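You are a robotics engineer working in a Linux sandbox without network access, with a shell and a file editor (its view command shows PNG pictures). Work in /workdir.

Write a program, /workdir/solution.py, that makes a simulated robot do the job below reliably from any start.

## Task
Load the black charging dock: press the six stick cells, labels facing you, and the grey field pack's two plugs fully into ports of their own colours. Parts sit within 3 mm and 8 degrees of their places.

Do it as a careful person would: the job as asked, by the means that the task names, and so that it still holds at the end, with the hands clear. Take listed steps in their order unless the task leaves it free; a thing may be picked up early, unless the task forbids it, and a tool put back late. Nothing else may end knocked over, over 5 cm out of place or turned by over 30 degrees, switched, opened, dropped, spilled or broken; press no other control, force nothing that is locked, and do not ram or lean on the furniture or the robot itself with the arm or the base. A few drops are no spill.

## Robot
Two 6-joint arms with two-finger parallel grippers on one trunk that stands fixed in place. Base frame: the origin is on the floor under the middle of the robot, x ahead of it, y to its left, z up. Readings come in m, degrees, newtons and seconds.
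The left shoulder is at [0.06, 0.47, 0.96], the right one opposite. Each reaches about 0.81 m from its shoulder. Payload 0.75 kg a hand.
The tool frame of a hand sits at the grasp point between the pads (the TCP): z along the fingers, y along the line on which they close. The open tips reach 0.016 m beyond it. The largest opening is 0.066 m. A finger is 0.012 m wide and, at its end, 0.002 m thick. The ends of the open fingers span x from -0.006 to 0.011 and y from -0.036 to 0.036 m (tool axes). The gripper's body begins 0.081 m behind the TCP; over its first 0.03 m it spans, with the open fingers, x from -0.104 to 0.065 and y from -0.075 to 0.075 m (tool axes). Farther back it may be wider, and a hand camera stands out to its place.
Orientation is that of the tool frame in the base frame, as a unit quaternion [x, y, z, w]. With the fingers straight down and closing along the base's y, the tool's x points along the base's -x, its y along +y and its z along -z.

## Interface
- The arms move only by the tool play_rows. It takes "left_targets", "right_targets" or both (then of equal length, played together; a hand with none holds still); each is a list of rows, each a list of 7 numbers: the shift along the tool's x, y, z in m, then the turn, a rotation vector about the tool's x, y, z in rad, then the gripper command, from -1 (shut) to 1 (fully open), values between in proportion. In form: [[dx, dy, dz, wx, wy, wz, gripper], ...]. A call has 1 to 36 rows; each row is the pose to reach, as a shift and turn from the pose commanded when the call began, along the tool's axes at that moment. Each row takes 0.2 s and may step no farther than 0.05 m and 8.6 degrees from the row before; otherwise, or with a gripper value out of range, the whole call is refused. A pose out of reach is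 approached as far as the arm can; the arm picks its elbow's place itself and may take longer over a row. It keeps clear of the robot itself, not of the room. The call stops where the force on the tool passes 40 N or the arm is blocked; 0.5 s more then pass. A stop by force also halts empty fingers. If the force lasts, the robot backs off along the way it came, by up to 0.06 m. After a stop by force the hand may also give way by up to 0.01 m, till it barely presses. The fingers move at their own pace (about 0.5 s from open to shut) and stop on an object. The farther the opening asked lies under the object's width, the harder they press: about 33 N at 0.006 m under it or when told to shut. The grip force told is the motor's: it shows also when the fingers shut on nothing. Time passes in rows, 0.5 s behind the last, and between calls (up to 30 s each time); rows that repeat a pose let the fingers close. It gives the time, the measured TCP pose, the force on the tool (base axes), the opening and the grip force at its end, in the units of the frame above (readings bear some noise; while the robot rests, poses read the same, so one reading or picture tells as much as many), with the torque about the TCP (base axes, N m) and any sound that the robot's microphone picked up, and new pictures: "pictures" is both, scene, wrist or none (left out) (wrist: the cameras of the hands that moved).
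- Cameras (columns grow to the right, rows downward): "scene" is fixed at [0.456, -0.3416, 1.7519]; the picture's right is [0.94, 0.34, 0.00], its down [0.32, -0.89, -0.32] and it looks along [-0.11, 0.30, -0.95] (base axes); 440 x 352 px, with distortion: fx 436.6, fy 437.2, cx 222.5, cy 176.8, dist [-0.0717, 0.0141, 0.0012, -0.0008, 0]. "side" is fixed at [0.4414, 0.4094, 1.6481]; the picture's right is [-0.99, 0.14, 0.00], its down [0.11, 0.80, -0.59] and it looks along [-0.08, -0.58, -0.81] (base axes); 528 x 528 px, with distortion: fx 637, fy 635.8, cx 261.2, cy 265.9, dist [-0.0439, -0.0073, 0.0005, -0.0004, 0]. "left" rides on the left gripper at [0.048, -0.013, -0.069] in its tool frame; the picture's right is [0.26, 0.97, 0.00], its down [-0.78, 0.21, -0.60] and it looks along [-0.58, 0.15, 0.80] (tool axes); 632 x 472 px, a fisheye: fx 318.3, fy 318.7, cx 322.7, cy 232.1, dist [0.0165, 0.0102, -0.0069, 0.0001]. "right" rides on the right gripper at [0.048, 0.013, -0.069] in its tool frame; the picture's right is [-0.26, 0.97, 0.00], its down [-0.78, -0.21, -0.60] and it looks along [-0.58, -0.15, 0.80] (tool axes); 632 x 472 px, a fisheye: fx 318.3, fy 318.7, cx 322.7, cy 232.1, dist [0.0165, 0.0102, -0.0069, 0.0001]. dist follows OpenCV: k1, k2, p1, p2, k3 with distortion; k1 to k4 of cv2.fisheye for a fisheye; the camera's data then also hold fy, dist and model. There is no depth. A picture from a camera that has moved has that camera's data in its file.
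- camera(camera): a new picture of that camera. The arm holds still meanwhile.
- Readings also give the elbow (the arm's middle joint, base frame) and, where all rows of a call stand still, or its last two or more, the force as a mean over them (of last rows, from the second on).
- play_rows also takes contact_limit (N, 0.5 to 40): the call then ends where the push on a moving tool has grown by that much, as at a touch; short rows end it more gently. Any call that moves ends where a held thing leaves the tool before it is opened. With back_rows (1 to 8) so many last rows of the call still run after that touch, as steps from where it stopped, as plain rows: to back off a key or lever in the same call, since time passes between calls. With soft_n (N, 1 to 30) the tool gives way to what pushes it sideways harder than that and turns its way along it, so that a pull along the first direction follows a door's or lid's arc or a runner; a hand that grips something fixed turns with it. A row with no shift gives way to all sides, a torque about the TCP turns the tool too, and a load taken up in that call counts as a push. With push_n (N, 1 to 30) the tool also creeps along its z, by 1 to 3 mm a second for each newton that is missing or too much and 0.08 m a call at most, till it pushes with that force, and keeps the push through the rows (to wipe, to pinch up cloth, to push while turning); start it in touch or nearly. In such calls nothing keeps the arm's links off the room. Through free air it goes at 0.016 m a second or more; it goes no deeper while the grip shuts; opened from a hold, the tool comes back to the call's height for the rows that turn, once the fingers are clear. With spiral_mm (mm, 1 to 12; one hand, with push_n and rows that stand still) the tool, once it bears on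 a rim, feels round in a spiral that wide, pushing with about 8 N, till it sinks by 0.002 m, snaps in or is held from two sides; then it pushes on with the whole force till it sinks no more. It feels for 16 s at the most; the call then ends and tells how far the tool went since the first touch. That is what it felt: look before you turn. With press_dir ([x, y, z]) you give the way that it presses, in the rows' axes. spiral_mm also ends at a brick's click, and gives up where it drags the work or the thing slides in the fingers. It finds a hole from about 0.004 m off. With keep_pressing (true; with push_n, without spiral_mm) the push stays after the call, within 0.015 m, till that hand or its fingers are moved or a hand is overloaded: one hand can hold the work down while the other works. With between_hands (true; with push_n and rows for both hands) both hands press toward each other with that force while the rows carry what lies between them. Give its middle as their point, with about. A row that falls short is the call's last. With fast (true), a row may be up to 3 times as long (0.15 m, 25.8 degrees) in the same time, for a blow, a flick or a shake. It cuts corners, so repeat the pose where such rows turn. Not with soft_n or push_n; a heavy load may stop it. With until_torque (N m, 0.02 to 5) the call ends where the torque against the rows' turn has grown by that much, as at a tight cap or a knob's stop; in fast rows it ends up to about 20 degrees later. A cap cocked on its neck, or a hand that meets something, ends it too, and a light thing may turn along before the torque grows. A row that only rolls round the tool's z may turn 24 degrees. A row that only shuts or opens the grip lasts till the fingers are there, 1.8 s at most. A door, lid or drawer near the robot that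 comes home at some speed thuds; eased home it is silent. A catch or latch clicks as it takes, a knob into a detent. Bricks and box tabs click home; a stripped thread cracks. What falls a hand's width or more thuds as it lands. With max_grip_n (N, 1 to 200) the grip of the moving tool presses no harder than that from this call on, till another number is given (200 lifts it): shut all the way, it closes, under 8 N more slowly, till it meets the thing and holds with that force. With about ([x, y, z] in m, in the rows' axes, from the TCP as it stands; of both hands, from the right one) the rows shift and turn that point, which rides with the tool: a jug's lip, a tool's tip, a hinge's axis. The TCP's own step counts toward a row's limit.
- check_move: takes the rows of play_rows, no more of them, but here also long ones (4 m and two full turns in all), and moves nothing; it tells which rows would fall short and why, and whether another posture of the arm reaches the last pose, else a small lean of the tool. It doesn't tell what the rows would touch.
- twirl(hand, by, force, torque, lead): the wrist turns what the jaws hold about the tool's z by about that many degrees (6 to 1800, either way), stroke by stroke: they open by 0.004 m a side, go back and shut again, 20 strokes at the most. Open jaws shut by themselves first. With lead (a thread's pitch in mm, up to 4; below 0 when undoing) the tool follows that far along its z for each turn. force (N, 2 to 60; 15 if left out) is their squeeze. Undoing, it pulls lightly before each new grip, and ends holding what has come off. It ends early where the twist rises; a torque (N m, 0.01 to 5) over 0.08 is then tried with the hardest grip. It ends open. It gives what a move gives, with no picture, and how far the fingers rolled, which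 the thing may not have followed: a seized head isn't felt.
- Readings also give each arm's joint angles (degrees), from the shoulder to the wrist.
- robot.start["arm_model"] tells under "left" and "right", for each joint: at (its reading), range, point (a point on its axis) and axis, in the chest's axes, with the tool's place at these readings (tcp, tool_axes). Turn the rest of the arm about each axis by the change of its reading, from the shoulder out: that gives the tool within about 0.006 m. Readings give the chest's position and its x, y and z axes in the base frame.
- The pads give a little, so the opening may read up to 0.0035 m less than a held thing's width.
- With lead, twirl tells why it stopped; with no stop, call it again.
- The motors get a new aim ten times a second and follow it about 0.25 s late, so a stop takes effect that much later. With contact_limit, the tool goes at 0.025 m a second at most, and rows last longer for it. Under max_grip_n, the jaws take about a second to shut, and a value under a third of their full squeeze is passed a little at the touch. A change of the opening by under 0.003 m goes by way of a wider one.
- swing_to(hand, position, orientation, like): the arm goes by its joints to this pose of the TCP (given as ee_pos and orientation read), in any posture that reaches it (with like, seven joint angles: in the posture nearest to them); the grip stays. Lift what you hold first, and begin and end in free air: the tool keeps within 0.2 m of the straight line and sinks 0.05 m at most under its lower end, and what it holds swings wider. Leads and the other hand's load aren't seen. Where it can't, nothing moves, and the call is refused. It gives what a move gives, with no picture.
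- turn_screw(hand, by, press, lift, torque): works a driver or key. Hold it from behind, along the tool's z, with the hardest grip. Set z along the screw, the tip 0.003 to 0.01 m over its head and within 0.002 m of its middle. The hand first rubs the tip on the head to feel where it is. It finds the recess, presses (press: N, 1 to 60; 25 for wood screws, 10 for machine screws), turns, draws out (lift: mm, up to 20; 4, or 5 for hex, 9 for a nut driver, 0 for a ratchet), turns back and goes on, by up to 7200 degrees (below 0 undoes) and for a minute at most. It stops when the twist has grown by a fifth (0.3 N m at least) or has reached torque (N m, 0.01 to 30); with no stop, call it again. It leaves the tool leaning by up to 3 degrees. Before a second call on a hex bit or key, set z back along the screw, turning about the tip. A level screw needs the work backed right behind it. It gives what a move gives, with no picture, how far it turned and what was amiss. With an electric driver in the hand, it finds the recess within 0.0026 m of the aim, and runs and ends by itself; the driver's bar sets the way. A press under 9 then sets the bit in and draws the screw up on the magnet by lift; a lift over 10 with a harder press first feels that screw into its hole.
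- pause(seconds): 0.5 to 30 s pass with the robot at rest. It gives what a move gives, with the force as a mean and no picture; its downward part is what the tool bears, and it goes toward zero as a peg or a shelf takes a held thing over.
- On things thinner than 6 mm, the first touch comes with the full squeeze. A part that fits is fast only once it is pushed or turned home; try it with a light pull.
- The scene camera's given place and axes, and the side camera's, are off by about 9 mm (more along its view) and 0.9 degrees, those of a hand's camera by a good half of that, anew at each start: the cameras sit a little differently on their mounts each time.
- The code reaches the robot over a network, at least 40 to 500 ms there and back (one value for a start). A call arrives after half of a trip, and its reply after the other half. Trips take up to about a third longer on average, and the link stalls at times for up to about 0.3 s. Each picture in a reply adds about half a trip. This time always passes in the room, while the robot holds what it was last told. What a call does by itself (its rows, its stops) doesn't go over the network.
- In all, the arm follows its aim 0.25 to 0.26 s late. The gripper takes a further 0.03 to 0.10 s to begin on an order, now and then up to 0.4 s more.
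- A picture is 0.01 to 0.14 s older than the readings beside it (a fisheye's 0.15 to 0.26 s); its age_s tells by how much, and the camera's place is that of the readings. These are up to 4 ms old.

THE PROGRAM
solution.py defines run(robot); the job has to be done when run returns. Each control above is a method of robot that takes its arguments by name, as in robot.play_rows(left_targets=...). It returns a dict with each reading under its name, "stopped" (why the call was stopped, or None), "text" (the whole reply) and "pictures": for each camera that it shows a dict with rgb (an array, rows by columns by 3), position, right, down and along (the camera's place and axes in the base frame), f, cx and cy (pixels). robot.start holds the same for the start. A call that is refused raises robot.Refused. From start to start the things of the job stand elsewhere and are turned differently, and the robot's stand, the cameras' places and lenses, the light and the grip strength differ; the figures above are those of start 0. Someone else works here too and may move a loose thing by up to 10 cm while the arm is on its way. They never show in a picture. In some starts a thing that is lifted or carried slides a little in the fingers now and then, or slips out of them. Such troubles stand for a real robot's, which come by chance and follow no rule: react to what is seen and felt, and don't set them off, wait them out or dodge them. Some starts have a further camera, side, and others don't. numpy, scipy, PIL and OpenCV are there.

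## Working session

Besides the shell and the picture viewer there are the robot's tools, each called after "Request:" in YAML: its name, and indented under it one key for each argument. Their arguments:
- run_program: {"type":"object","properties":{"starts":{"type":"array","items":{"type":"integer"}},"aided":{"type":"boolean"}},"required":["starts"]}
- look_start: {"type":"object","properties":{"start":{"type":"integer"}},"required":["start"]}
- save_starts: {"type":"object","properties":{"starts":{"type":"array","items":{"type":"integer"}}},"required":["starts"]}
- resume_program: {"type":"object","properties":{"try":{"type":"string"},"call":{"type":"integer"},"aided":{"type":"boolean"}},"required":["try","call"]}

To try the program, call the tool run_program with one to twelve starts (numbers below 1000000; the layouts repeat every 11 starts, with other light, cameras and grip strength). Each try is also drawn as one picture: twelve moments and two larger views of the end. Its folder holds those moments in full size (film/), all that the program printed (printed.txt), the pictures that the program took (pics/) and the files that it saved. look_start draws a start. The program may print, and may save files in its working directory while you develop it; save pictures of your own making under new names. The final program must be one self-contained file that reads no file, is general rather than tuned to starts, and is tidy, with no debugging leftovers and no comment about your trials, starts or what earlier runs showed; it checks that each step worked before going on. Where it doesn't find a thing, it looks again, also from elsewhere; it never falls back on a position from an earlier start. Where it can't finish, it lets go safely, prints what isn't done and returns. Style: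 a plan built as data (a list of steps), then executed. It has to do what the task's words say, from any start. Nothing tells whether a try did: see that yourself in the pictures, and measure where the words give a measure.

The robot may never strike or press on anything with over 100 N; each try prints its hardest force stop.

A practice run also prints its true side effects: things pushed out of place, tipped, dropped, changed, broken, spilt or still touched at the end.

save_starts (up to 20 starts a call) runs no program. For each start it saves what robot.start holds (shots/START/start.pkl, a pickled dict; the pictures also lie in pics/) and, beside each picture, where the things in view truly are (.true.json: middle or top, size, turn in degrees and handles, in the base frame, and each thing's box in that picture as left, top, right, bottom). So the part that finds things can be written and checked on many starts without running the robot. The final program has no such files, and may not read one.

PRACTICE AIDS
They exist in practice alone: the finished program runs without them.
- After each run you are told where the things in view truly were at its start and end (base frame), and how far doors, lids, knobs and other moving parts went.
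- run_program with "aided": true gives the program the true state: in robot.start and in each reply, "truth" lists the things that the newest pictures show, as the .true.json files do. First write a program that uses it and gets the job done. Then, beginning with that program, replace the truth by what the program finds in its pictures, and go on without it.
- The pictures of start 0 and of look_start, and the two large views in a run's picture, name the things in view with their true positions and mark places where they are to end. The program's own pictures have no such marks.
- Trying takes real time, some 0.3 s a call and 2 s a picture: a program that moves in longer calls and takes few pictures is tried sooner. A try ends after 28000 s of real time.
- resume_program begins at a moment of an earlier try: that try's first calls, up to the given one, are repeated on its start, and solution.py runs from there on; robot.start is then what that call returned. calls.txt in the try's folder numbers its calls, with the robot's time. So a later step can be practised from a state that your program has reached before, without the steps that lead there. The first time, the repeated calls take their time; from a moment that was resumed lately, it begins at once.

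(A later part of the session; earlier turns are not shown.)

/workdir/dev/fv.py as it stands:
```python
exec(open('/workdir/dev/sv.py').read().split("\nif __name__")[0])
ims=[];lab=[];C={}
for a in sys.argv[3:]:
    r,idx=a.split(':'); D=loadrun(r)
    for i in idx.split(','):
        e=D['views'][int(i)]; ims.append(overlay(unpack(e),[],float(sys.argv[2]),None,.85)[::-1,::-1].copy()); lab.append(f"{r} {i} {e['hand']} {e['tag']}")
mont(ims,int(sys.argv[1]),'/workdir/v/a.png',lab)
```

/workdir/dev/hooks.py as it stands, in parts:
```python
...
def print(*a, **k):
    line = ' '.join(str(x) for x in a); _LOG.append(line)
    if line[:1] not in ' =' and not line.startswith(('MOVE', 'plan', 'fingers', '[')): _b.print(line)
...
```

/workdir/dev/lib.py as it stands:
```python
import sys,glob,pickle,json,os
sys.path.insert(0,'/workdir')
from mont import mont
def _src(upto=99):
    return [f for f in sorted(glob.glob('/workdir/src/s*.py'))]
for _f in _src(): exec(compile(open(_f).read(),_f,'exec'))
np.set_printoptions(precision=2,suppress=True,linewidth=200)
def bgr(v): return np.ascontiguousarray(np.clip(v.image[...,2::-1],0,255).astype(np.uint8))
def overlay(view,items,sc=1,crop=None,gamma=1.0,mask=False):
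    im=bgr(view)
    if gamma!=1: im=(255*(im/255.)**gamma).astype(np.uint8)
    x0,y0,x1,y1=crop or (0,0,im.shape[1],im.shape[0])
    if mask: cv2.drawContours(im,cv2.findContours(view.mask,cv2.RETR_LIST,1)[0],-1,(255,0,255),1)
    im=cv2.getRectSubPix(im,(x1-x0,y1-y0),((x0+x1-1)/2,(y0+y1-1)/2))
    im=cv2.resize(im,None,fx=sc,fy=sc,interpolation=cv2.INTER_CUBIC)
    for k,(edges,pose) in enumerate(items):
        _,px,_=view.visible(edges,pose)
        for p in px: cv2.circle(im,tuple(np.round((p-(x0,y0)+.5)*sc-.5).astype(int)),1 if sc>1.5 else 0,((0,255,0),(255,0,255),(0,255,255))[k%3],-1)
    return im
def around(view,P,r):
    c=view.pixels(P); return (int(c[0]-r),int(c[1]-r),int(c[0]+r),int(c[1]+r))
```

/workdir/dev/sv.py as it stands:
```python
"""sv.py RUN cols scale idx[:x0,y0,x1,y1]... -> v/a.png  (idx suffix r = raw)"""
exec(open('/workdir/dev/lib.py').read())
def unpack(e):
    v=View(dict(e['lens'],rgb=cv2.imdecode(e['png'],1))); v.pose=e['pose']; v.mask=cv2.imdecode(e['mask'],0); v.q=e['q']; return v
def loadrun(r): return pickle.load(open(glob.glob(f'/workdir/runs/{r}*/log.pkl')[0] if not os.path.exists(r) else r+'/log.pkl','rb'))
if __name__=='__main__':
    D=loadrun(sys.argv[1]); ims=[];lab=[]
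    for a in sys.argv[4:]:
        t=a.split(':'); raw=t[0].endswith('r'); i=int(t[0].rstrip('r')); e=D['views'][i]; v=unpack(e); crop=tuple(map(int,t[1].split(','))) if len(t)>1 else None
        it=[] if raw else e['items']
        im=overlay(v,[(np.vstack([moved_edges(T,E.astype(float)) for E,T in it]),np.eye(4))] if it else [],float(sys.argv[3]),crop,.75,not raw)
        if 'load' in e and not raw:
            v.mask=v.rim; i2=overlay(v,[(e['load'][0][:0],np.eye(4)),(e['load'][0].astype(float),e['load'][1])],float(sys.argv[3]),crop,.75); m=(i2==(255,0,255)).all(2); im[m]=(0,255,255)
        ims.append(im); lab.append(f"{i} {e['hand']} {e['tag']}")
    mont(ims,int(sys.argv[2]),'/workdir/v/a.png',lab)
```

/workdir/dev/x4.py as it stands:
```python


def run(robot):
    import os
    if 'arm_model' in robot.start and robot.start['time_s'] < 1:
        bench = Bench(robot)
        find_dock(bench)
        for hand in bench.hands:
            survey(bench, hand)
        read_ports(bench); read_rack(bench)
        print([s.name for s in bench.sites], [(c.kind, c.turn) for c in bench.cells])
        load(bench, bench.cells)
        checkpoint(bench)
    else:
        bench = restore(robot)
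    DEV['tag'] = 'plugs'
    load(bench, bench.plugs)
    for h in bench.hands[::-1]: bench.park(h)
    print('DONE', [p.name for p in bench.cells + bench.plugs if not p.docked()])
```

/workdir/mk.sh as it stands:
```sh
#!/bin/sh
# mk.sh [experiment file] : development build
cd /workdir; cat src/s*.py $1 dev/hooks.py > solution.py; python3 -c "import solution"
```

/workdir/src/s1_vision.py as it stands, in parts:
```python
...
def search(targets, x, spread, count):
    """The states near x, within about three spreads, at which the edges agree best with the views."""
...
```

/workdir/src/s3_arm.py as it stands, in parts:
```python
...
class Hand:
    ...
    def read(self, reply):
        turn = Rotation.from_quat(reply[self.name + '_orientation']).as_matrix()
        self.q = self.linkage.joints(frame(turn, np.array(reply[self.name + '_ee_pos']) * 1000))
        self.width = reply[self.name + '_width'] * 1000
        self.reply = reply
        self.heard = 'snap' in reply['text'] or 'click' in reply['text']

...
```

View /workdir/v/a.png

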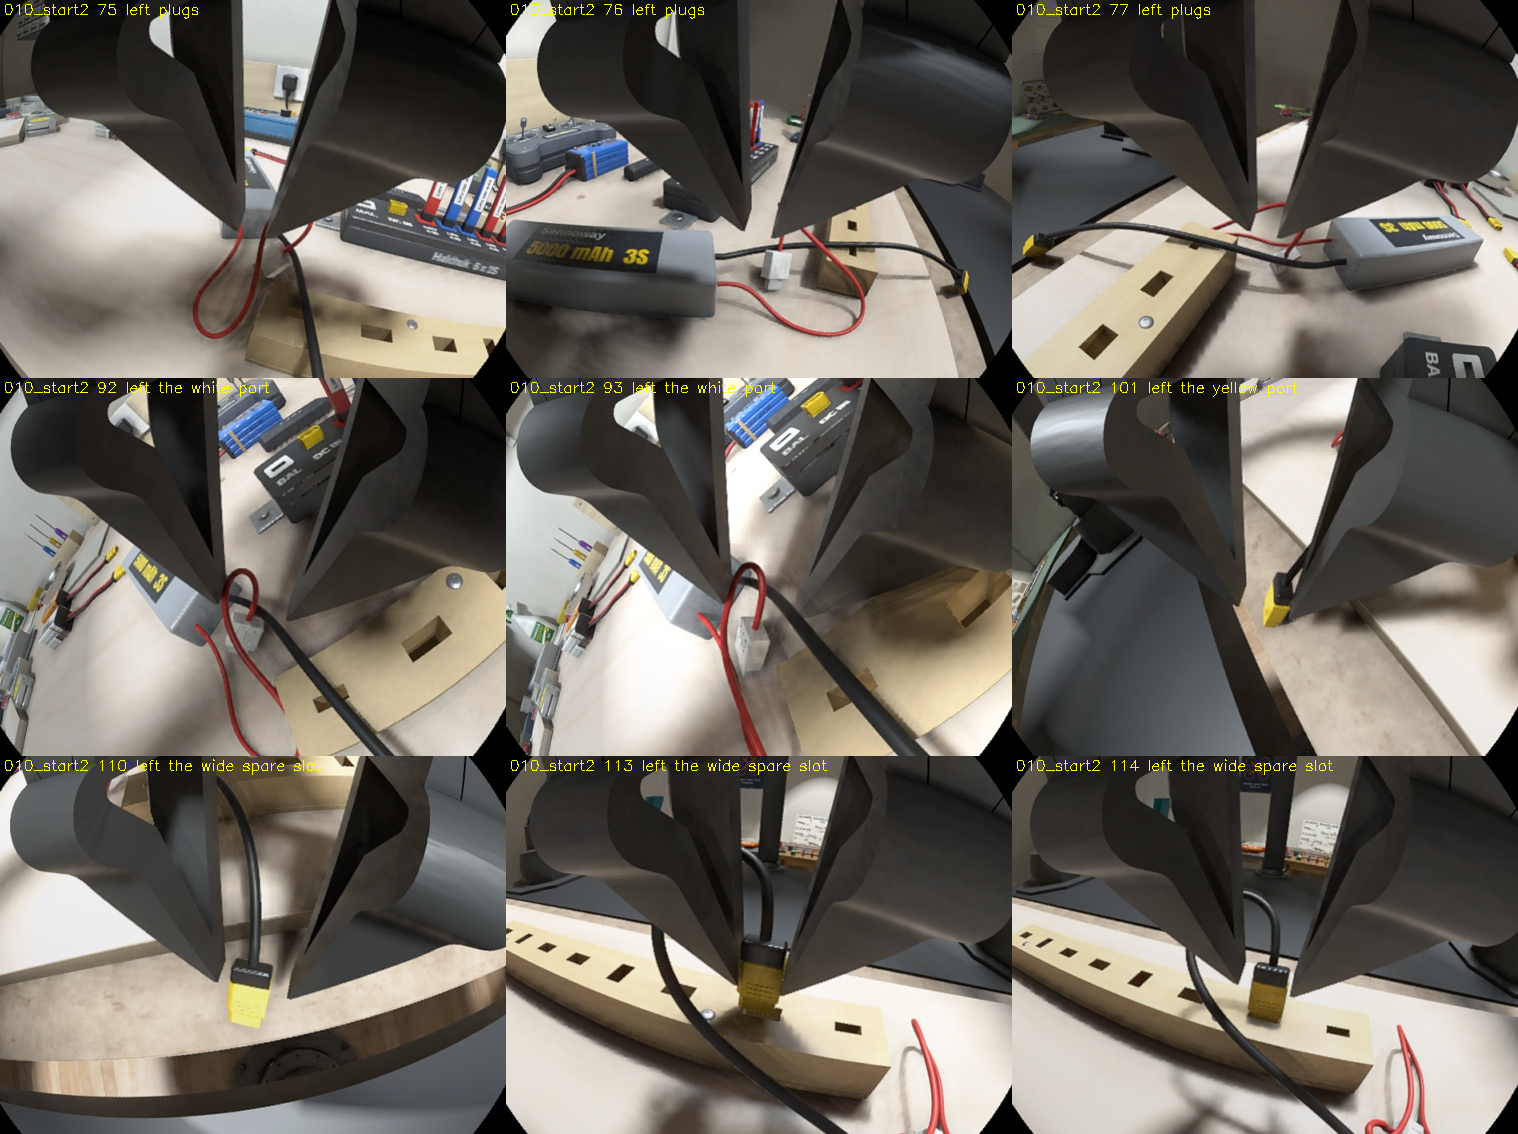

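```bash
cd /workdir && cut -c1-175 runs/010_start0/dev.txt | sed -n '/^plan/,/checkpoint/p' | grep -v "pack 0\|axes \[\|None \['stops so\|  press" | sed -e 's/lock True//; s/\[[ -][0-9. -]*\]\[[ 0-9.-]*\] load/ load/' | head -175
```

```text
plan 3000 10.03
MOVE red cell right side 0 tilt 50 7.0 the red port 6 0
MOVE blue cell right side 90 tilt 45 7.0 the blue port 5 0
MOVE red cell right side 0 tilt 30 7.0 the red port 3 0
MOVE red cell right side 180 tilt 30 7.0 slot 5 270
MOVE red cell right side 90 tilt 45 7.0 the red port 2 0
MOVE blue cell right side 90 tilt 30 7.0 the blue port 1 0
==  red cell the red port 6 call 32
  [v12 c37] right  254/320 [ 0.08 -0.21 -0.  ][ 1.1  -0.03 -0.37]
    confirm 0.86 [-0.   -0.   -0.02 -0.53  0.   -0.24]
    grasp error [-1.36  0.3  -0.46]
    width 11.1
  [v13 c45] right  236/279  load [89]/[95] [ 0.6  -0.95 -0.01][ 0.04  0.57 -0.43] at [-136.37  -13.96   40.51]
  [v14 c48] right  229/236  load [94]/[95] [ 0.89 -0.53  0.95][ 0.16 -0.07 -0.21] at [  0.27 118.73  42.05]
  [v15 c50] right  234/250  load [95]/[97] [-0.46  0.11  0.08][ 0.01 -0.02 -0.  ] at [  0.5  119.26  27.15]
    enter [ 0.03 -0.13  5.24] 6.4 [ 0.06 -0.16  0.39  0.1  -0.08 -0.03]
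  !! c59 play_rows None ['heard: snap']
  [v16 c65] right  236/250 [-0.12 -0.03 -0.06][-0.34 -0.23  0.26]
    seated red cell the red port 6 True 0.88 [-0.16 -0.29  0.04] 0.9
==  blue cell the blue port 5 call 65
  [v17 c68] right  319/339 [-0.39  0.18  0.22][ 0.28  0.16 -0.14]
    confirm 0.44 [ 0.   -0.    0.   -0.03  0.03 -0.05]
    grasp error [1.18 0.93 0.72]
    width 5.8
  [v18 c76] right  277/290 [0.07 0.03 0.07][-0.26 -0.77 -0.08] load [13]/[13] [ 2.95 -1.    2.67][-2.09 -0.13  1.22] at [-135.8    52.79   36.5 ]
  [v19 c79] right  173/213  load [40]/[56] [0.48 1.98 0.88][ 0.52  0.18 -0.16] at [ 1.33 91.73 39.03]
  [v20 c81] right  168/210 [0.04 0.03 0.08][ 0.03 -0.48  0.09] load [36]/[49] [0.52 0.96 0.4 ][-0.18 -0.03  0.01] at [ 1.19 92.85 23.25]
    enter [0.41 0.9  2.79] 6.4 [-0.05  0.16  0.62  0.25 -0.19 -0.19]
  !! c91 play_rows None ['heard: snap']
  [v21 c97] right  216/266 [-0.02  0.03 -0.01][-0.38 -0.26 -0.14]
    seated blue cell the blue port 5 True 0.66 [ 0.17 -0.04 -0.26] 1.2
==  red cell the red port 3 call 97
  [v22 c99] right  214/224 [-0.07  0.13  0.22][-0.04  0.05  0.04]
    confirm 0.84 [-0.    0.   -0.01 -0.22 -0.22 -0.05]
    grasp error [ 1.64 -0.24  0.69]
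    width 10.9
  [v23 c107] right  167/174  load [67]/[70] [-0.32 -0.26  0.84][ 0.42 -0.28 -0.06] at [-136.73  113.1    34.72]
  [v24 c109] right  215/217  load [84]/[93] [ 0.32 -0.5   0.34][ 0.31  0.02 -0.38] at [-0.46 47.95 42.09]
  [v25 c111] right  202/204  load [80]/[91] [ 0.62 -0.01  0.75][ 0.06 -0.01 -0.14] at [ 0.1  47.37 25.96]
    enter [-0.06  0.33  4.55] 6.4 [ 0.09 -0.13  0.28  0.13  0.17 -0.16]
  !! c119 play_rows None ['heard: snap']
  [v26 c125] right  210/211 [0.03 0.02 0.06][ 0.16 -0.08 -0.18]
    seated red cell the red port 3 True 0.82 [-0.07  0.12 -0.26] 1.0
==  red cell slot 5 call 125
  [v27 c127] right  187/219 [ 0.08  0.13 -0.06][ 0.05 -0.07  0.13]
    confirm 0.71 [ 0.   -0.   -0.02 -0.07  0.29 -0.02]
    grasp error [ 0.01 -0.32  0.06]
    width 11.0
  [v28 c135] right  163/187  load [57]/[64] [ 0.09 -0.21  1.96][ 0.2  -0.49  0.18] at [-135.85   81.14   36.17]
  [v29 c137] right  161/166  load [58]/[64] [ 0.24 -0.32 -0.37][ 0.24  0.11 -0.05] at [-137.08  111.74   42.14]
  [v30 c139] right  146/152  load [59]/[64] [-0.43  0.84 -0.39][-0.38 -0.2   0.38] at [-133.7   111.79   23.28]
    enter [-0.28  1.24 13.45] 12.3 [-0.09 -0.42  0.32  0.02  0.07 -0.05]
  [v31 c148] right  144/156  load [57]/[64] [ 0.07  0.11 -0.23][ 0.03 -0.02 -0.02] at [-132.95  113.19   26.16]
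    enter [-1.3  -0.95 13.11] 12.3 [-0.03 -0.45  0.36  0.16  0.01 -0.31]
  [v32 c157] right  149/155  load [59]/[64] [0.28 0.02 0.25][-0.01 -0.    0.01] at [-133.36  112.79   25.75]
    enter [-1.02  0.91 12.9 ] 12.3 [-0.01 -0.53  0.45 -0.28 -0.25  0.25]
  [v33 c166] right  148/154  load [59]/[64] [ 0.32 -0.06  0.06][ 0.06  0.1  -0.05] at [-133.37  114.42   26.4 ]
    enter [-0.86 -1.01 13.14] 12.3 [-0.06 -0.38  0.36  0.17  0.07 -0.15]
  [v34 c175] right  145/153  load [59]/[64] [0.13 0.57 0.  ][-0.26  0.05  0.26] at [-133.61  115.56   28.29]
    enter [-1.61  0.19 12.4 ] 12.3 [-0.02 -0.5   0.45 -0.09 -0.1  -0.08]
  [v35 c184] right  145/150  load [59]/[64] [-0.7   0.62 -1.  ][-0.33 -0.02  0.33] at [-134.36  112.03   23.07]
    enter [ 1.22  1.22 12.54] 12.3 [-0.09 -0.3   0.35 -0.   -0.    0.01]
  [v36 c193] right  146/158  load [57]/[64] [-0.02 -0.03  0.53][ 0.21 -0.16 -0.29] at [-133.36  112.83   26.41]
    enter [-0.84 -0.11 12.97] 12.3 [-0.01 -0.48  0.4   0.07 -0.06 -0.03]
  [v37 c202] right  145/152  load [62]/[64] [-0.23  0.74 -0.34][-0.32 -0.01  0.25] at [-134.41  111.78   23.48]
    enter [-4.4   2.08 19.77] 12.3 [-0.13 -1.01  0.39  0.33 -0.18  0.01]
  [v38 c209] right  150/153 [0.05 0.06 0.06][-0.08 -0.45 -0.06] load [61]/[64] [-0.25  0.49 -0.29][-0.29 -0.09  0.27] at [-134.18  112.15   23.05]
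    enter [ 0.76 -0.81  9.5 ] 12.3 [-0.02 -0.01  0.34  0.06 -0.1  -0.  ]
  [v39 c222] right  166/175 [ 0.04  0.02 -0.07][-0.09 -0.05 -0.11]
    seated red cell slot 5 False 0.76 [-0.13 -0.42 -3.34] 2.1
==  red cell the red port 2 call 222
  [v40 c225] right  202/242 [0.04 0.15 0.03][ 0.48 -0.13 -0.12]
    confirm 0.77 [-0.   -0.03 -0.08  0.56 -0.03 -0.18]
    grasp error [ 0.71 -0.21 -0.01]
    width 6.0
  [v41 c233] right  258/281  load [47]/[56] [ 2.83 -0.95  3.29][-2.04 -0.46 -1.  ] at [-135.54  112.07   32.96]
  [v42 c236] right  195/227 [0.17 0.07 0.09][ 0.02 -1.11  0.14] load [49]/[57] [-0.32  0.29 -0.12][ 0.06 -0.22 -0.25] at [-0.17 20.4  39.98]
  [v43 c238] right  188/207  load [45]/[56] [-0.1  -0.32 -0.26][ 0.11  0.02 -0.09] at [ 0.82 21.08 24.35]
    enter [0.08 0.85 4.62] 6.4 [-0.09 -0.02  0.51  0.15  0.04 -0.34]
  !! c247 play_rows None ['heard: snap']
  [v44 c253] right  210/237 [ 0.08 -0.09  0.06][-0.01 -0.62  0.17]
    seated red cell the red port 2 True 0.75 [ 0.37 -0.06 -0.32] 0.3
==  blue cell the blue port 1 call 253
  [v45 c255] right  147/162 [-0.05  0.09  0.02][-0.14  0.15 -0.21]
    confirm 0.76 [ 0.01 -0.01 -0.06  0.71 -0.06 -0.29]
    grasp error [0.56 0.43 1.51]
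    width 5.8999999999999995
  [v46 c263] right  129/135  load [44]/[57] [ 0.07  0.85 -0.26][-0.09  0.68  0.29] at [-136.99  144.9    32.36]
  [v47 c265] right  171/185 [0.11 0.07 0.09][ 0.05 -0.88  0.43] load [37]/[57] [-2.31  0.87 -3.7 ][-0.05  0.78 -0.71] at [-0.35 -3.75 43.93]
  [v48 c267] right  124/135  load [38]/[57] [ 0.21 -1.49  0.53][ 0.34 -0.89  0.6 ] at [ 1.51 -1.67 24.1 ]
    enter [0.08 0.16 4.92] 6.4 [-0.1  -0.19  0.55 -0.15 -0.01 -0.07]
  !! c278 play_rows None ['heard: snap']
  [v49 c284] right  137/158 [0.06 0.07 0.07][ 0.11 -0.46  0.16]
    seated blue cell the blue port 1 True 0.67 [-0.13  0.1  -0.12] 0.3
plan 14 9.57
MOVE blue cell right side 0 tilt 40 7.0 slot 3 0
MOVE blue cell right side 90 tilt 35 7.0 the blue port 4 0
==  blue cell slot 3 call 284
  [v50 c286] right  214/227 [0.06 0.13 0.06][ 0.47  0.25 -0.33]
    confirm 0.89 [ 0.    0.01 -0.   -0.46  0.06 -0.18]
    grasp error [-0.22 -0.22 -0.1 ]
    width 10.9
  [v51 c294] right  190/202  load [86]/[94] [-0.23 -1.02  0.35][ 0.07 -0.2  -1.22] at [-137.12   16.94   36.97]
  [v52 c297] right  193/208 [0.01 0.12 0.  ][ 0.24 -0.1  -0.31] load [86]/[94] [ 0.66 -0.05  0.61][ 0.19 -0.08 -0.12] at [-136.56   51.61   43.78]
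  [v53 c299] right  158/170  load [87]/[94] [ 0.31 -0.34  0.26][ 0.14  0.01 -0.27] at [-134.25   51.41   31.13]
    enter [ 1.39 -0.17 13.37] 12.3 [ 0.03 -0.46  0.29 -0.05  0.08 -0.1 ]
  [v54 c308] right  153/168  load [87]/[94] [0.21 0.01 0.02][-0.01  0.01  0.05] at [-133.92   50.59   30.45]
    enter [ 0.26  0.53 13.21] 12.3 [ 0.16 -0.44  0.19  0.06  0.29  0.32]
  [v55 c317] right  157/172  load [87]/[94] [0.02 0.05 0.01][ 0.03  0.01 -0.1 ] at [-134.25   51.62   31.68]
    enter [-0.85 -0.54  5.58] 12.3 [0.09 0.17 0.31 0.39 0.08 0.28]
  [v56 c330] right  162/172 [ 0.02 -0.02 -0.01][ 0.03 -0.28 -0.  ]
    seated blue cell slot 3 False 0.85 [-0.27 -0.57 -0.77] 0.5
==  blue cell the blue port 4 call 330
  [v57 c333] right  171/194 [-0.03  0.05  0.08][ 0.08 -0.39 -0.21]
    confirm 0.75 [-0.02 -0.01  0.02  0.48  0.15  0.2 ]
    grasp error [ 1.11 -0.33  0.51]
    width 5.8
  [v58 c341] right  191/201  load [45]/[57] [ 2.73 -1.49  3.88][ 0.43 -0.92  0.65] at [-135.77   50.52   34.93]
Setback: the blue cell lies badly in the hand.
  [v59 c343] right  168/182 [0.01 0.01 0.01][ 0.2   0.02 -0.32] load [52]/[59] [ 0.16 -0.42  0.22][ 0.05 -0.1   0.72] at [-135.47  -15.25   43.54]
  [v60 c345] right  143/154 [0.05 0.04 0.02][ 0.06 -0.37  0.13] load [39]/[51] [-0.44  0.6  -0.41][-0.26 -0.05  0.43] at [-133.92  -15.12   26.97]
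    enter [-0.34  0.97 10.92] 12.3 [ 0.09 -0.32  0.53 -0.15 -0.24 -0.07]
  [v61 c360] right  142/153 [ 0.08  0.07 -0.01][ 0.21 -0.31 -0.02]
    seated blue cell slot 1 False 0.69 [ 0.26 -0.04 -0.01] 1.4
plan 14 10.37
MOVE blue cell right side 0 tilt 40 7.0 slot 3 0
MOVE blue cell right side 90 tilt 35 7.0 the blue port 4 0
==  blue cell slot 3 call 360
  [v62 c363] right  192/227 [-0.04  0.02  0.1 ][ 1.56 -0.59 -0.11]
    confirm 0.87 [ 0.01  0.   -0.02 -0.29  0.35 -0.62]
    grasp error [-0.91  0.13 -0.31]
    width 11.2
  [v63 c371] right  189/203  load [87]/[96] [-1.06 -0.63 -1.19][-0.27 -0.07 -0.25] at [-137.15  -16.07   38.95]
  [v64 c373] right  199/209 [0.02 0.01 0.05][0.11 0.16 0.02] load [84]/[96] [-0.76 -0.18 -1.17][ 0.11  0.14 -0.2 ] at [-137.12   49.42   43.71]
  [v65 c375] right  168/177  load [83]/[96] [ 0.01  0.   -0.16][-0.01  0.02  0.07] at [-135.65   52.21   30.14]
    enter [ 1.13  0.17 12.95] 12.3 [ 0.21 -0.38  0.39 -0.5   0.04  0.21]
  [v66 c384] right  168/178  load [85]/[96] [ 0.25 -0.01  0.2 ][-0.03  0.    0.2 ] at [-134.11   51.98   30.35]
    enter [-0.57 -0.75  7.74] 12.3 [ 0.    0.02  0.39  0.11 -0.35  0.1 ]
  [v67 c398] right  149/162 [0.02 0.02 0.06][ 0.14 -0.03 -0.1 ]
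    seated blue cell slot 3 False 0.83 [-0.25 -0.31 -0.88] 2.3
==  blue cell the blue port 4 call 398
  [v68 c401] right  161/179 [ 0.12  0.18 -0.07][-0.08 -0.63 -0.17]
    confirm 0.42 [-0.   -0.02 -0.02  0.48  0.07  0.16]
    grasp error [-0.41 -1.2   0.68]
    width 5.8999999999999995
  [v69 c409] right  197/205  load [44]/[57] [3.08 1.54 3.59][-0.47 -0.04 -0.03] at [-136.57   48.38   35.81]
Setback: the blue cell lies badly in the hand.
  [v70 c412] right  25/25  load [43]/[51] [ 0.06 -0.82  0.12][ 0.3   0.04 -0.09] at [-135.88  -13.64   43.55]
  [v71 c414] right  27/28  load [45]/[57] [ 0.36 -0.27  0.46][ 0.15  0.02 -0.18] at [-134.49  -11.86   30.07]
    enter [-0.6   0.68 12.99] 12.3 [ 0.13 -0.71  0.89  0.1  -0.52  0.17]
  [v72 c423] right  28/29  load [38]/[46] [-0.55 -0.05 -0.85][ 0.07  0.13 -0.08] at [-135.52  -13.77   26.57]
    enter [-1.54 -0.38 13.04] 12.3 [ 0.22 -0.42  0.59 -0.14 -0.32  0.13]
  [v73 c434] right  27/28  load [44]/[57] [ 0.31 -0.13  0.53][ 0.1  -0.01 -0.18] at [-134.2   -12.46   26.62]
    enter [ 0.32  1.52 13.15] 12.3 [ 0.25 -0.39  0.57 -0.13 -0.19  0.33]
  [v74 c443] right  29/29  load [42]/[51] [-0.94 -0.14 -1.52][0.04 0.16 0.  ] at [-133.95  -12.24   28.87]
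    enter [-0.15 -0.44 13.3 ] 12.3 [ 0.25 -0.48  0.63 -0.1  -0.1   0.11]
  [v75 c453] right  27/28 [0.06 0.04 0.06][ 0.25  0.59 -0.25] load [41]/[51] [-0.93 -0.03 -1.25][ 0.01  0.16 -0.01] at [-133.21  -12.34   29.87]
    enter [ 0.13  1.95 13.96] 12.3 [ 0.21 -0.51  0.51 -0.09 -0.15  0.3 ]
  [v76 c463] right  28/28  load [42]/[51] [-1.19  0.11 -1.44][-0.47 -0.11  2.02] at [-132.07  -12.64   27.5 ]
    enter [ 0.14 -1.07 11.75] 12.3 [ 0.07 -0.05  0.28  0.21  0.11  0.14]
  [v77 c478] right  24/25  load [48]/[58] [2.81 0.57 3.79][-0.49 -0.5   1.28] at [-134.14  -13.62   28.72]
    enter [-0.05 -0.03 10.91] 12.3 [ 0.04 -0.47  0.82  0.12 -0.45  0.09]
  !! c492 play_rows stopped in row 1 (right hand): the force on the tool passed its limit at 40 N (the readings are from after the stop); the commanded pose is now the measure
  !! c505 play_rows stopped in row 1 (right hand): the force on the tool passed its limit at 40 N (the readings are from after the stop); the commanded pose is now the measure
  [v78 c519] right  42/42 [ 0.05  0.09 -0.02][-0.14  0.   -0.25]
    seated blue cell slot 1 False 0.56 [ 0.28 -0.04  0.52] 2.1
plan 14 11.26
MOVE blue cell right side 180 tilt 40 7.0 slot 2 270
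MOVE blue cell right side 90 tilt 35 7.0 the blue port 4 0
==  blue cell slot 2 call 519
  [v79 c524] right  180/211 [0.03 0.09 0.01][ 0.05 -0.2  -0.59]
    confirm 0.22 [-0.01  0.01 -0.    0.07  0.39 -0.18]
Setback: the blue cell is not where it was.
  [v80 c526] right  97/102 [ 0.04 -0.01  0.1 ][ 0.33 -0.05  0.15]
  [v81 c528] right  148/150 [ 0.12  0.05 -0.02][ 0.21  0.61 -0.23]
```

```bash
cd /workdir
sed -n '626,632p' runs/010_start2/calls.txt | cut -c1-200
cat > solution.py <<'E'
import numpy as np, pickle
from scipy.spatial.transform import Rotation
def run(robot):
    h='left'; r=robot.start; p0=np.array(r[h+'_ee_pos']); q0=np.array(r[h+'_joint angles'])
    down=Rotation.from_quat(r[h+'_orientation']).inv().apply([0,0,-1.])
    def show(r):
        print(np.round((np.array(r[h+'_ee_pos'])-p0)*1000,1), np.round(np.array(r[h+'_joint angles'])-q0,1), r['time_s'], r[h+'_ft_force'], r['stopped'], [l for l in r['text'].split('\n') if not l.startswith(('time_s','left','right','chest','taken','truth','pictures','stops so'))])
    print(down)
    robot.camera(camera=h)
    r=robot.play_rows(left_targets=[[0,0,0,0,0,0,-1]]*10,push_n=14,spiral_mm=4,press_dir=down.tolist()); show(r)
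    robot.camera(camera=h)
    r=robot.play_rows(left_targets=[[0,0,0,0,0,0,-1]]*10,push_n=14,spiral_mm=4,press_dir=down.tolist()); show(r)
    robot.camera(camera=h)
E
```

```text
626 1567.1 s camera
627 1571.7 s play_rows
628 1572.0 s camera
629 1573.1 s play_rows
630 1574.0 s play_rows
631 1574.9 s play_rows
632 1575.7 s play_rows
```

Request:
resume_program:
  try: "010_start2"
  call: 628

```text
start 2: the program ran to its end; ended at 1600 s after 5 calls; force stops 1, the hardest at 40 N; side effects: field plug is still touched; stickcell is still touched; field lead is still touched; picture: runs/011_start2/film.png
truly, at the start (base frame, m): stick cell middle [0.335, 0.006, 0.906], turned 90.0 degrees; stick cell middle [0.335, 0.07, 0.906], turned -90.0 degrees; stick cell middle [0.335, -0.026, 0.906], turned -90.0 degrees; stick cell middle [0.335, -0.09, 0.906], turned -90.0 degrees; stick cell middle [0.335, 0.038, 0.906], turned 0.0 degrees; stick cell middle [0.335, -0.058, 0.906], turned 0.0 degrees; field pack plug middle [0.216, 0.1, 0.862], turned 79.0 degrees; balance plug middle [0.377, 0.163, 0.879], turned -135.0 degrees; field pack lead middle [0.32, 0.135, 0.889]; balance lead middle [0.36, 0.172, 0.889]; spinner middle [0.41, -0.295, 0.998], turned -90.0 degrees; cracked airscrew middle [0.41, -0.295, 0.971], turned -65.0 degrees; field pack middle [0.466, 0.217, 0.882], turned -150.0 degrees; nut driver middle [0.555, 0.02, 0.877], turned 180.0 degrees; speed controller board middle [0.59, -0.11, 0.882], turned -90.0 degrees; flight battery middle [0.615, 0.091, 0.883], turned 91.0 degrees
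truly, at the end (base frame, m): stick cell middle [0.47, -0.052, 0.92], turned -83.0 degrees; stick cell middle [0.471, -0.004, 0.92], turned -92.0 degrees; stick cell middle [0.472, -0.075, 0.921], turned -90.0 degrees; stick cell middle [0.472, -0.028, 0.92], turned -89.0 degrees; stick cell middle [0.475, 0.039, 0.92], turned -91.0 degrees; stick cell middle [0.472, 0.02, 0.92], turned -93.0 degrees; field pack plug middle [0.487, 0.063, 0.906], turned -92.0 degrees; balance plug middle [0.391, 0.154, 0.872], turned 161.0 degrees; field pack lead middle [0.467, 0.088, 0.907]; nut driver middle [0.555, 0.02, 0.877], turned 180.0 degrees; flight battery middle [0.615, 0.091, 0.883], turned 91.0 degrees; field pack middle [0.47, 0.203, 0.882], turned -139.0 degrees; balance lead middle [0.369, 0.158, 0.876]; blue battery plus lead middle [0.603, 0.187, 0.872]; blue battery minus lead middle [0.611, 0.187, 0.872]; speed controller board middle [0.59, -0.11, 0.882], turned -90.0 degrees
truly, parts that move: pitch stick turns from 0 (shut) to 27 (open) degrees: -0 at the start, -0 to -0 on the way, -0 at the end
[ 0.74389469 -0.01371787  0.66815606]
[  7.3  -4.3 -10.7] [-0.1  2.2  0.  -0.6 -3.6 -1.   3.2] 1580.9 [-2.1, 3.8, 0.7] stopped in row 10 (left hand): it sank and bears again, or is held from two sides; the commanded pose is now the measured one ['the left tool went since the first touch: [0.006, -0.0034, -0.0082]', 'stopped in row 10 (left hand): it sank and bears again, or is held from two sides; the commanded pose is now the measured one']
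[ 12.9  -9.9 -11.3] [ 0.   3.4  0.  -1.8 -6.  -1.4  6.7] 1599.2 [-0.3, -2.1, 9.2] None ['the left tool went since the first touch: [0.004, -0.0039, -0.0003]']
```

```bash
cd /workdir
./mk.sh dev/x4.py; cut -c1-150 runs/010_start0/dev.txt | sed -n '/call 519/,$p' | grep -v "pack 0\|axes \[\|None \['stops so\|  press\|lock True [0-9/]* [^l]*$" | sed -e 's/lock True//; s/\[[ -]\?[0-9. -]*\]\[[ 0-9.-]*\] load/ load/' | head -90
```

```text
==  blue cell slot 2 call 519
    confirm 0.22 [-0.01  0.01 -0.    0.07  0.39 -0.18]
Setback: the blue cell is not where it was.
    fit [0.86, 0.89, 0.89, 0.72, 0.7]
    seek blue cell 0.89 [-136.08  -10.28   14.35]
    fit [0.74, 0.69, 0.74, 0.68, 0.7]
    study blue cell 0.73 0.16
plan 14 12.1
MOVE blue cell right side 180 tilt 50 7.0 slot 5 270
MOVE blue cell right side 90 tilt 35 7.0 the blue port 4 0
==  blue cell slot 5 call 540
    confirm 0.7 [-0.   -0.02 -0.07  0.23  0.02  0.15]
    confirm 0.62 [-0.01 -0.04  0.04  0.01 -0.52 -0.28]
    grasp error [-2.09  2.43 -4.93]
    width 9.799999999999999
  [v89 c552] right  78/79  load [30]/[67] [ 0.93 -6.47  1.71][ 1.74 -2.17 -1.7 ] at [-134.04  -13.32   
Setback: the blue cell is not seen in the hand.
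  [v90 c554] right  188/203  load [32]/[66] [-1.47 -2.47  0.75][-0.32  1.99  0.2 ] at [-132.83   -8.01   4
Setback: the blue cell is not seen in the hand.
  [v91 c556] right  206/217  load [26]/[66] [ 0.83 -2.78 -0.7 ][-0.18 -0.69  0.18] at [-133.73  144.22 
Setback: the blue cell is not seen in the hand.
    fit [0.74, 0.73, 0.72, 0.69, 0.73]
    seek blue cell 0.74 [-227.38   80.72    2.88]
    fit [0.78, 0.77, 0.77, 0.78, 0.44]
    study blue cell 0.77 0.06
plan 1 0
checkpoint at call 582
    fit [0.84, 0.82, 0.79, 0.81, 0.83]
    seek yellow plug 0.83 [-96.94 240.69   0.06]
    fit [0.73, 0.74, 0.73, 0.74, 0.73]
    study yellow plug 0.75 0.17
    fit [0.71, 0.71]
    seek white plug 0.71 [-97.9  273.56  -0.26]
    fit [0.34, 0.73, 0.43, 0.39, 0.38]
    study white plug 0.76 0.0
plan 5 8.89
MOVE yellow plug right side 0 tilt 40 10.0 the wide spare slot 0
MOVE white plug left side 270 tilt 30 10.0 the narrow spare slot 0
MOVE white plug left side 0 tilt 55 10.0 the white port 0
MOVE yellow plug right side 0 tilt 55 10.0 the yellow port 0
==  yellow plug the wide spare slot call 628
    confirm 0.74 [ 0.01  0.01  0.   -0.23  0.14  0.  ]
    confirm 0.69 [-0.01 -0.01 -0.01 -0.14 -0.41 -0.01]
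    grasp error [-0.52 -0.62  1.5 ]
    width 14.7
  [v115 c642] right  65/80  load [39]/[50] [-0.82 -1.63 -1.13][ 0.34 -0.21 -0.25] at [-98.08 238.17  20
  [v116 c644] right  137/141  load [39]/[50] [-0.94  4.32 -0.56][-1.88 -0.62  4.1 ] at [-133.34  182.55   
  [v117 c646] right  140/158  load [40]/[50] [-0.54 -0.23 -0.4 ][ 0.17  0.06 -0.32] at [-136.63  182.06
  [v118 c648] right  101/119  load [33]/[41] [  2.15 -29.68   2.03][ 2.18  1.   -6.16] at [-133.4   183
  [v119 c650] right  91/112  load [46]/[50] [-1.29 31.28 -0.57][ 1.49 -0.75  6.17] at [-141.52  182.03 
  [v120 c653] right  93/104  load [34]/[43] [ -0.36 -25.74   0.89][-3.53  0.26  2.83] at [-124.33  182.
    enter [ 7.23 -2.34  9.24] 7.5 [-0.72  0.01 -0.22 -2.05 -0.67 -0.2 ]
  [v121 c671] right  89/134  load [43]/[50] [ 1.05 23.96 -0.62][ 2.45 -0.11 -4.3 ] at [-144.62  184.09   5
  [v122 c674] right  165/198  load [45]/[50] [-0.29  1.09 -0.13][-0.06  0.05 -0.46] at [-130.49  184.27
    enter [ 2.53  4.03 35.24] 7.5 [-0.02 -4.53 -0.88 -2.28 -0.03 -0.4 ]
  [v123 c681] right  158/201  load [45]/[50] [ 0.81  0.44 -0.67][-0.11  0.07 -0.14] at [-132.46  186.9    
    enter [ 2.11  2.64 35.23] 7.5 [ 0.29 -4.32 -1.01 -2.06 -0.   -0.24]
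  [v124 c688] right  154/204  load [45]/[50] [-0.49 -0.56  0.16][ 0.01  0.02 -0.02] at [-128.54  184.26   
    enter [ 3.    2.78 35.37] 7.5 [-0.06 -4.46 -1.25 -2.39  0.21 -0.31]
  [v125 c695] right  161/203  load [40]/[50] [ 0.45  0.21 -0.09][-0.06  0.01 -0.04] at [-128.34  185.04
    enter [ 3.3   2.66 35.21] 7.5 [ 0.13 -4.48 -1.09 -2.27  0.16 -0.37]
  [v126 c702] right  159/201  load [43]/[50] [-0.13 -0.39  0.03][ 0.03 -0.   -0.06] at [-128.47  183.76   
    enter [ 2.89  2.79 35.35] 7.5 [-0.18 -4.5  -1.28 -2.16  0.34 -0.87]
  [v127 c709] right  159/199  load [45]/[50] [-0.34 -0.03  0.2 ][ 0.01 -0.04 -0.17] at [-130.16  185.72
    enter [ 2.39  2.91 35.32] 7.5 [-0.05 -4.4  -1.18 -2.27  0.   -0.47]
  [v128 c716] right  157/200  load [43]/[50] [ 0.09  0.74 -0.14][-0.07  0.05 -0.06] at [-130.76  186.46   
    enter [ 3.44  3.62 35.2 ] 7.5 [ 0.25 -4.27 -1.12 -2.1  -0.04 -0.35]
  [v129 c723] right  158/206  load [44]/[50] [0.24 0.16 0.07][-0.01  0.06 -0.07] at [-128.2   184.68   53.
    enter [ 2.02  2.3  35.39] 7.5 [-0.15 -4.53 -1.21 -2.57  0.07 -0.57]
Setback: the yellow plug found no way into the wide spare slot.
  [v130 c731] right  141/168  load [46]/[50] [ 0.16 -0.01  0.11][ 0.21  0.02 -0.35] at [ -0.26 148.83  
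  [v131 c733] right  125/159  load [42]/[50] [ 0.27 -0.34  0.08][-0.15 -0.09  0.13] at [  0.73 150.45  32.
    enter [ 0.86 -0.95  6.86] 7.5 [ 0.05  0.09  0.1  -0.17  0.15 -0.02]
  !! c744 play_rows None ['heard: snap', 'stops so far: 2, the hardest at 40 N']
    seated yellow plug the yellow port True 0.73 [0.   0.38 0.62] 0.3
plan 3 4.6
MOVE white plug left side 270 tilt 30 10.0 the narrow spare slot 0
MOVE white plug left side 0 tilt 55 10.0 the white port 0
==  white plug the narrow spare slot call 750
    confirm 0.0 [0. 0. 0. 0. 0. 0.]
Setback: the white plug is not where it was.
    fit [0.35, 0.41, 0.38, 0.47, 0.42]
    seek white plug 0.48 [ 88.21 450.34   6.75]
  [v139 c771] left lock False 0/0 [ 0.  0. -0.][ 0. -0.  0.]
    fit [0.34, 0.33, 0.41, 0.31, 0.36]
    study white plug 0.4 0.01
    fit [0.35, 0.5, 0.42, 0.38, 0.34]
    seek white plug 0.51 [-129.    134.21   28.25]
    fit [0.37, 0.27, 0.37, 0.35, 0.36]
    study white plug 0.37 0.0
```

```bash
cd /workdir && python3 dev/fv.py 4 0.6 010_start0:78,79,88,89,115,117,118,119,120,122,131,133; grep -n "v13[2-4] " runs/010_start0/dev.txt | cut -c1-100
```

```text
642:  [v132 c750] right lock True 132/154 [-0.02  0.01  0.06][ 0.26 -0.07 -0.13]
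651:  [v133 c754] left lock True 69/80 [-0.02 -0.06  0.03][ 0.02 -0.42  0.51]
655:  [v134 c756] left lock True 148/172 [ 0.   -0.08 -0.09][ 0.5   0.51 -1.08]
```

View /workdir/v/a.png

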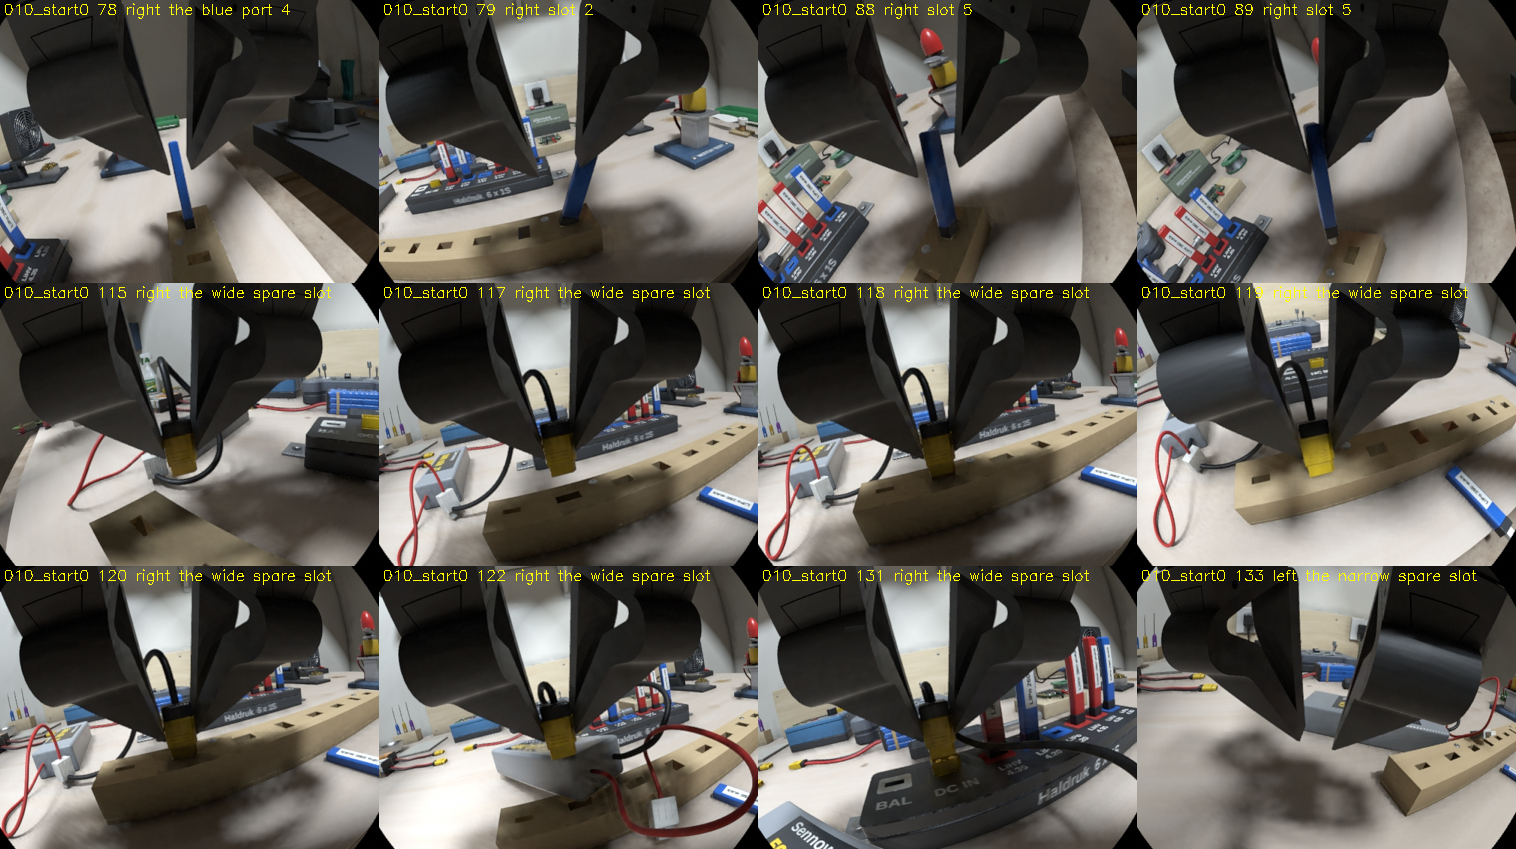

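```bash
cd /workdir
cat > /tmp/q.py <<'E'
exec(open('/workdir/dev/sv.py').read().split("\nif __name__")[0])
D=loadrun('010_start0')
for m in D['moves']:
    if 646<=m['n']<=676 and np.abs(m['aim']-m['aim0']).max()>0.03: print(m['n'],np.degrees(m['aim']).round(0),np.degrees(m['q']-m['aim']).round(1))
import json
for t in D['truths'][-1][1]:
    if 'plug' in str(t.get('name','')): print({k:v for k,v in t.items() if k!='box'})
E
python3 /tmp/q.py; cat dev/lp.py | head -40
```

```text
647 [ 65.  43.  60. -45.  65.  82.] [-0.1  0.4  0.4  0.4 -0.1  0.1]
649 [ 55.  56.  27. -11.  89.  54.] [ 0.1  0.8 -0.4  0.   0.4  0.1]
652 [ 65.  42.  63. -47.  63.  83.] [-0.1  0.7  0.2  0.4  0.1 -0. ]
654 [ 65.  42.  63. -45.  64.  83.] [-0.1  0.7  0.1 -1.  -0.6  0.2]
655 [ 65.  42.  63. -44.  64.  83.] [-0.3  0.6 -0.2 -1.5 -0.6  0. ]
656 [ 65.  42.  63. -42.  64.  83.] [-0.5  0.4 -0.2 -2.  -0.6  0.1]
659 [ 62.  42.  53. -30.  73.  73.] [ 0.1  0.6  0.6  0.1 -0.  -0. ]
660 [ 60.  42.  44. -25.  79.  67.] [ 0.1  0.6  1.2  0.1 -0.4  0.1]
661 [ 59.  43.  30. -22.  88.  61.] [ 0.3  1.1  0.1 -0.3  0.5  0.2]
662 [ 58.  43.  23. -20.  95.  57.] [ 0.2  1.1  2.5  0.  -1.1  0.6]
663 [ 58.  43.  17. -19. 101.  54.] [ 0.2  1.1  2.7 -0.  -1.1  0.8]
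664 [ 58.  43.  14. -19. 104.  53.] [ 0.1  1.5  1.   0.2 -0.4  0.3]
665 [ 58.  44.  12. -18. 107.  51.] [ 0.1  1.1  1.7  0.3 -0.7  0.6]
670 [ 58.  51.  36. -17.  84.  58.] [-0.1 -1.7 -0.6 -0.5  0.3 -0.4]
673 [ 64.  41.  63. -45.  62.  81.] [-0.2 -1.7 -0.2 -1.1  0.  -0.2]
{'name': 'field pack plug', 'centre': [0.571, -0.026, 0.908], 'size': [0.016, 0.008, 0.029], 'yaw': -91.0, 'tilt': 2, 'foot_top_z': [0.893, 0.922]}
{'name': 'balance plug', 'centre': [0.439, -0.048, 0.901], 'size': [0.015, 0.008, 0.022], 'yaw': -95.0, 'tilt': 120, 'foot_top_z': [0.892, 0.91]}
{'name': 'white battery plug', 'centre': [0.657, 0.21, 0.872], 'size': [0.016, 0.008, 0.029], 'yaw': 179.0, 'tilt': 90, 'foot_top_z': [0.868, 0.876]}
"""locate plugs offline in run 009"""
exec(open('/workdir/dev/rs.py').read().split("\nif __name__")[0])
def setup(r):
    D=loadrun(r); n=int(r.split('start')[1]); b=Bench(Fake(n%11)); b.calibration.state=D['views'][-1]['state']; b.rack_found=True
    for i in range(6):
        b.cells.append(Part('red', b.rack() @ shift(0, i * 32, 4))); b.cells[-1].box = block((-6, -6, 0), (6, 6, 68))
    V={}
    for e in D['views']:
        v=unpack(e); v.locked=e['ok']; V.setdefault(e['tag'],[]).append(v)
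    T={t['name']:t for n,tr in D['truths'] for t in tr}
    return D,b,V,T
def err(part,pose,t,O):
    c=carry(pose,(0,0,part.box.high[2]/2)); yaw=np.degrees(np.arctan2(-pose[1,1],-pose[0,1]))
    m=360 if part.kind=='yellow' else 180
    return f"dpos {c-(np.array(t['centre'])*1000-O)} dyaw {(yaw-t['yaw']+m/2)%m-m/2:.0f} tilt {lean_of(pose):.0f}/{t.get('tilt')}"
if __name__=='__main__':
    import builtins; verbose=sys.argv[1]=='v'
    def print(*a):
        if verbose or not str(a[0]).startswith(' '): builtins.print(*a)
    out=[]
    for r in sys.argv[2:]:
        D,b,V,T=setup(r); t0=time.time()
        find_pack(b,V['over'])
        print(r,'pack',None if b.pack is None else (b.pack[:2,3]-(np.array(T['field pack']['centre'])*1000-D['O'])[:2],round((heading_of(b.pack)-T['field pack']['yaw'])%180-90)),round(time.time()-t0))
        for kind,name in(('yellow','field pack plug'),('white','balance plug')):
            p=Part(kind); t0=time.time()
            sh,mg,pose=Hunt(b,p,V['over']).best((-130,230),170)
            print(kind,'over',round(sh,2),round(mg,2),pose is not None and err(p,pose,T[name],D['O']),round(time.time()-t0))
            t0=time.time(); sh,mg,pose=Hunt(b,p,V[name]).best(np.array(T[name]['centre'])*1000-D['O'],30)
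            print(kind,'near',round(sh,2),round(mg,2),pose is not None and err(p,pose,T[name],D['O']),round(time.time()-t0))
            out.append((r,kind,pose,b.pack))
    pickle.dump(out,open(f'v/lp_{sys.argv[2][-1]}.pkl','wb'))
```

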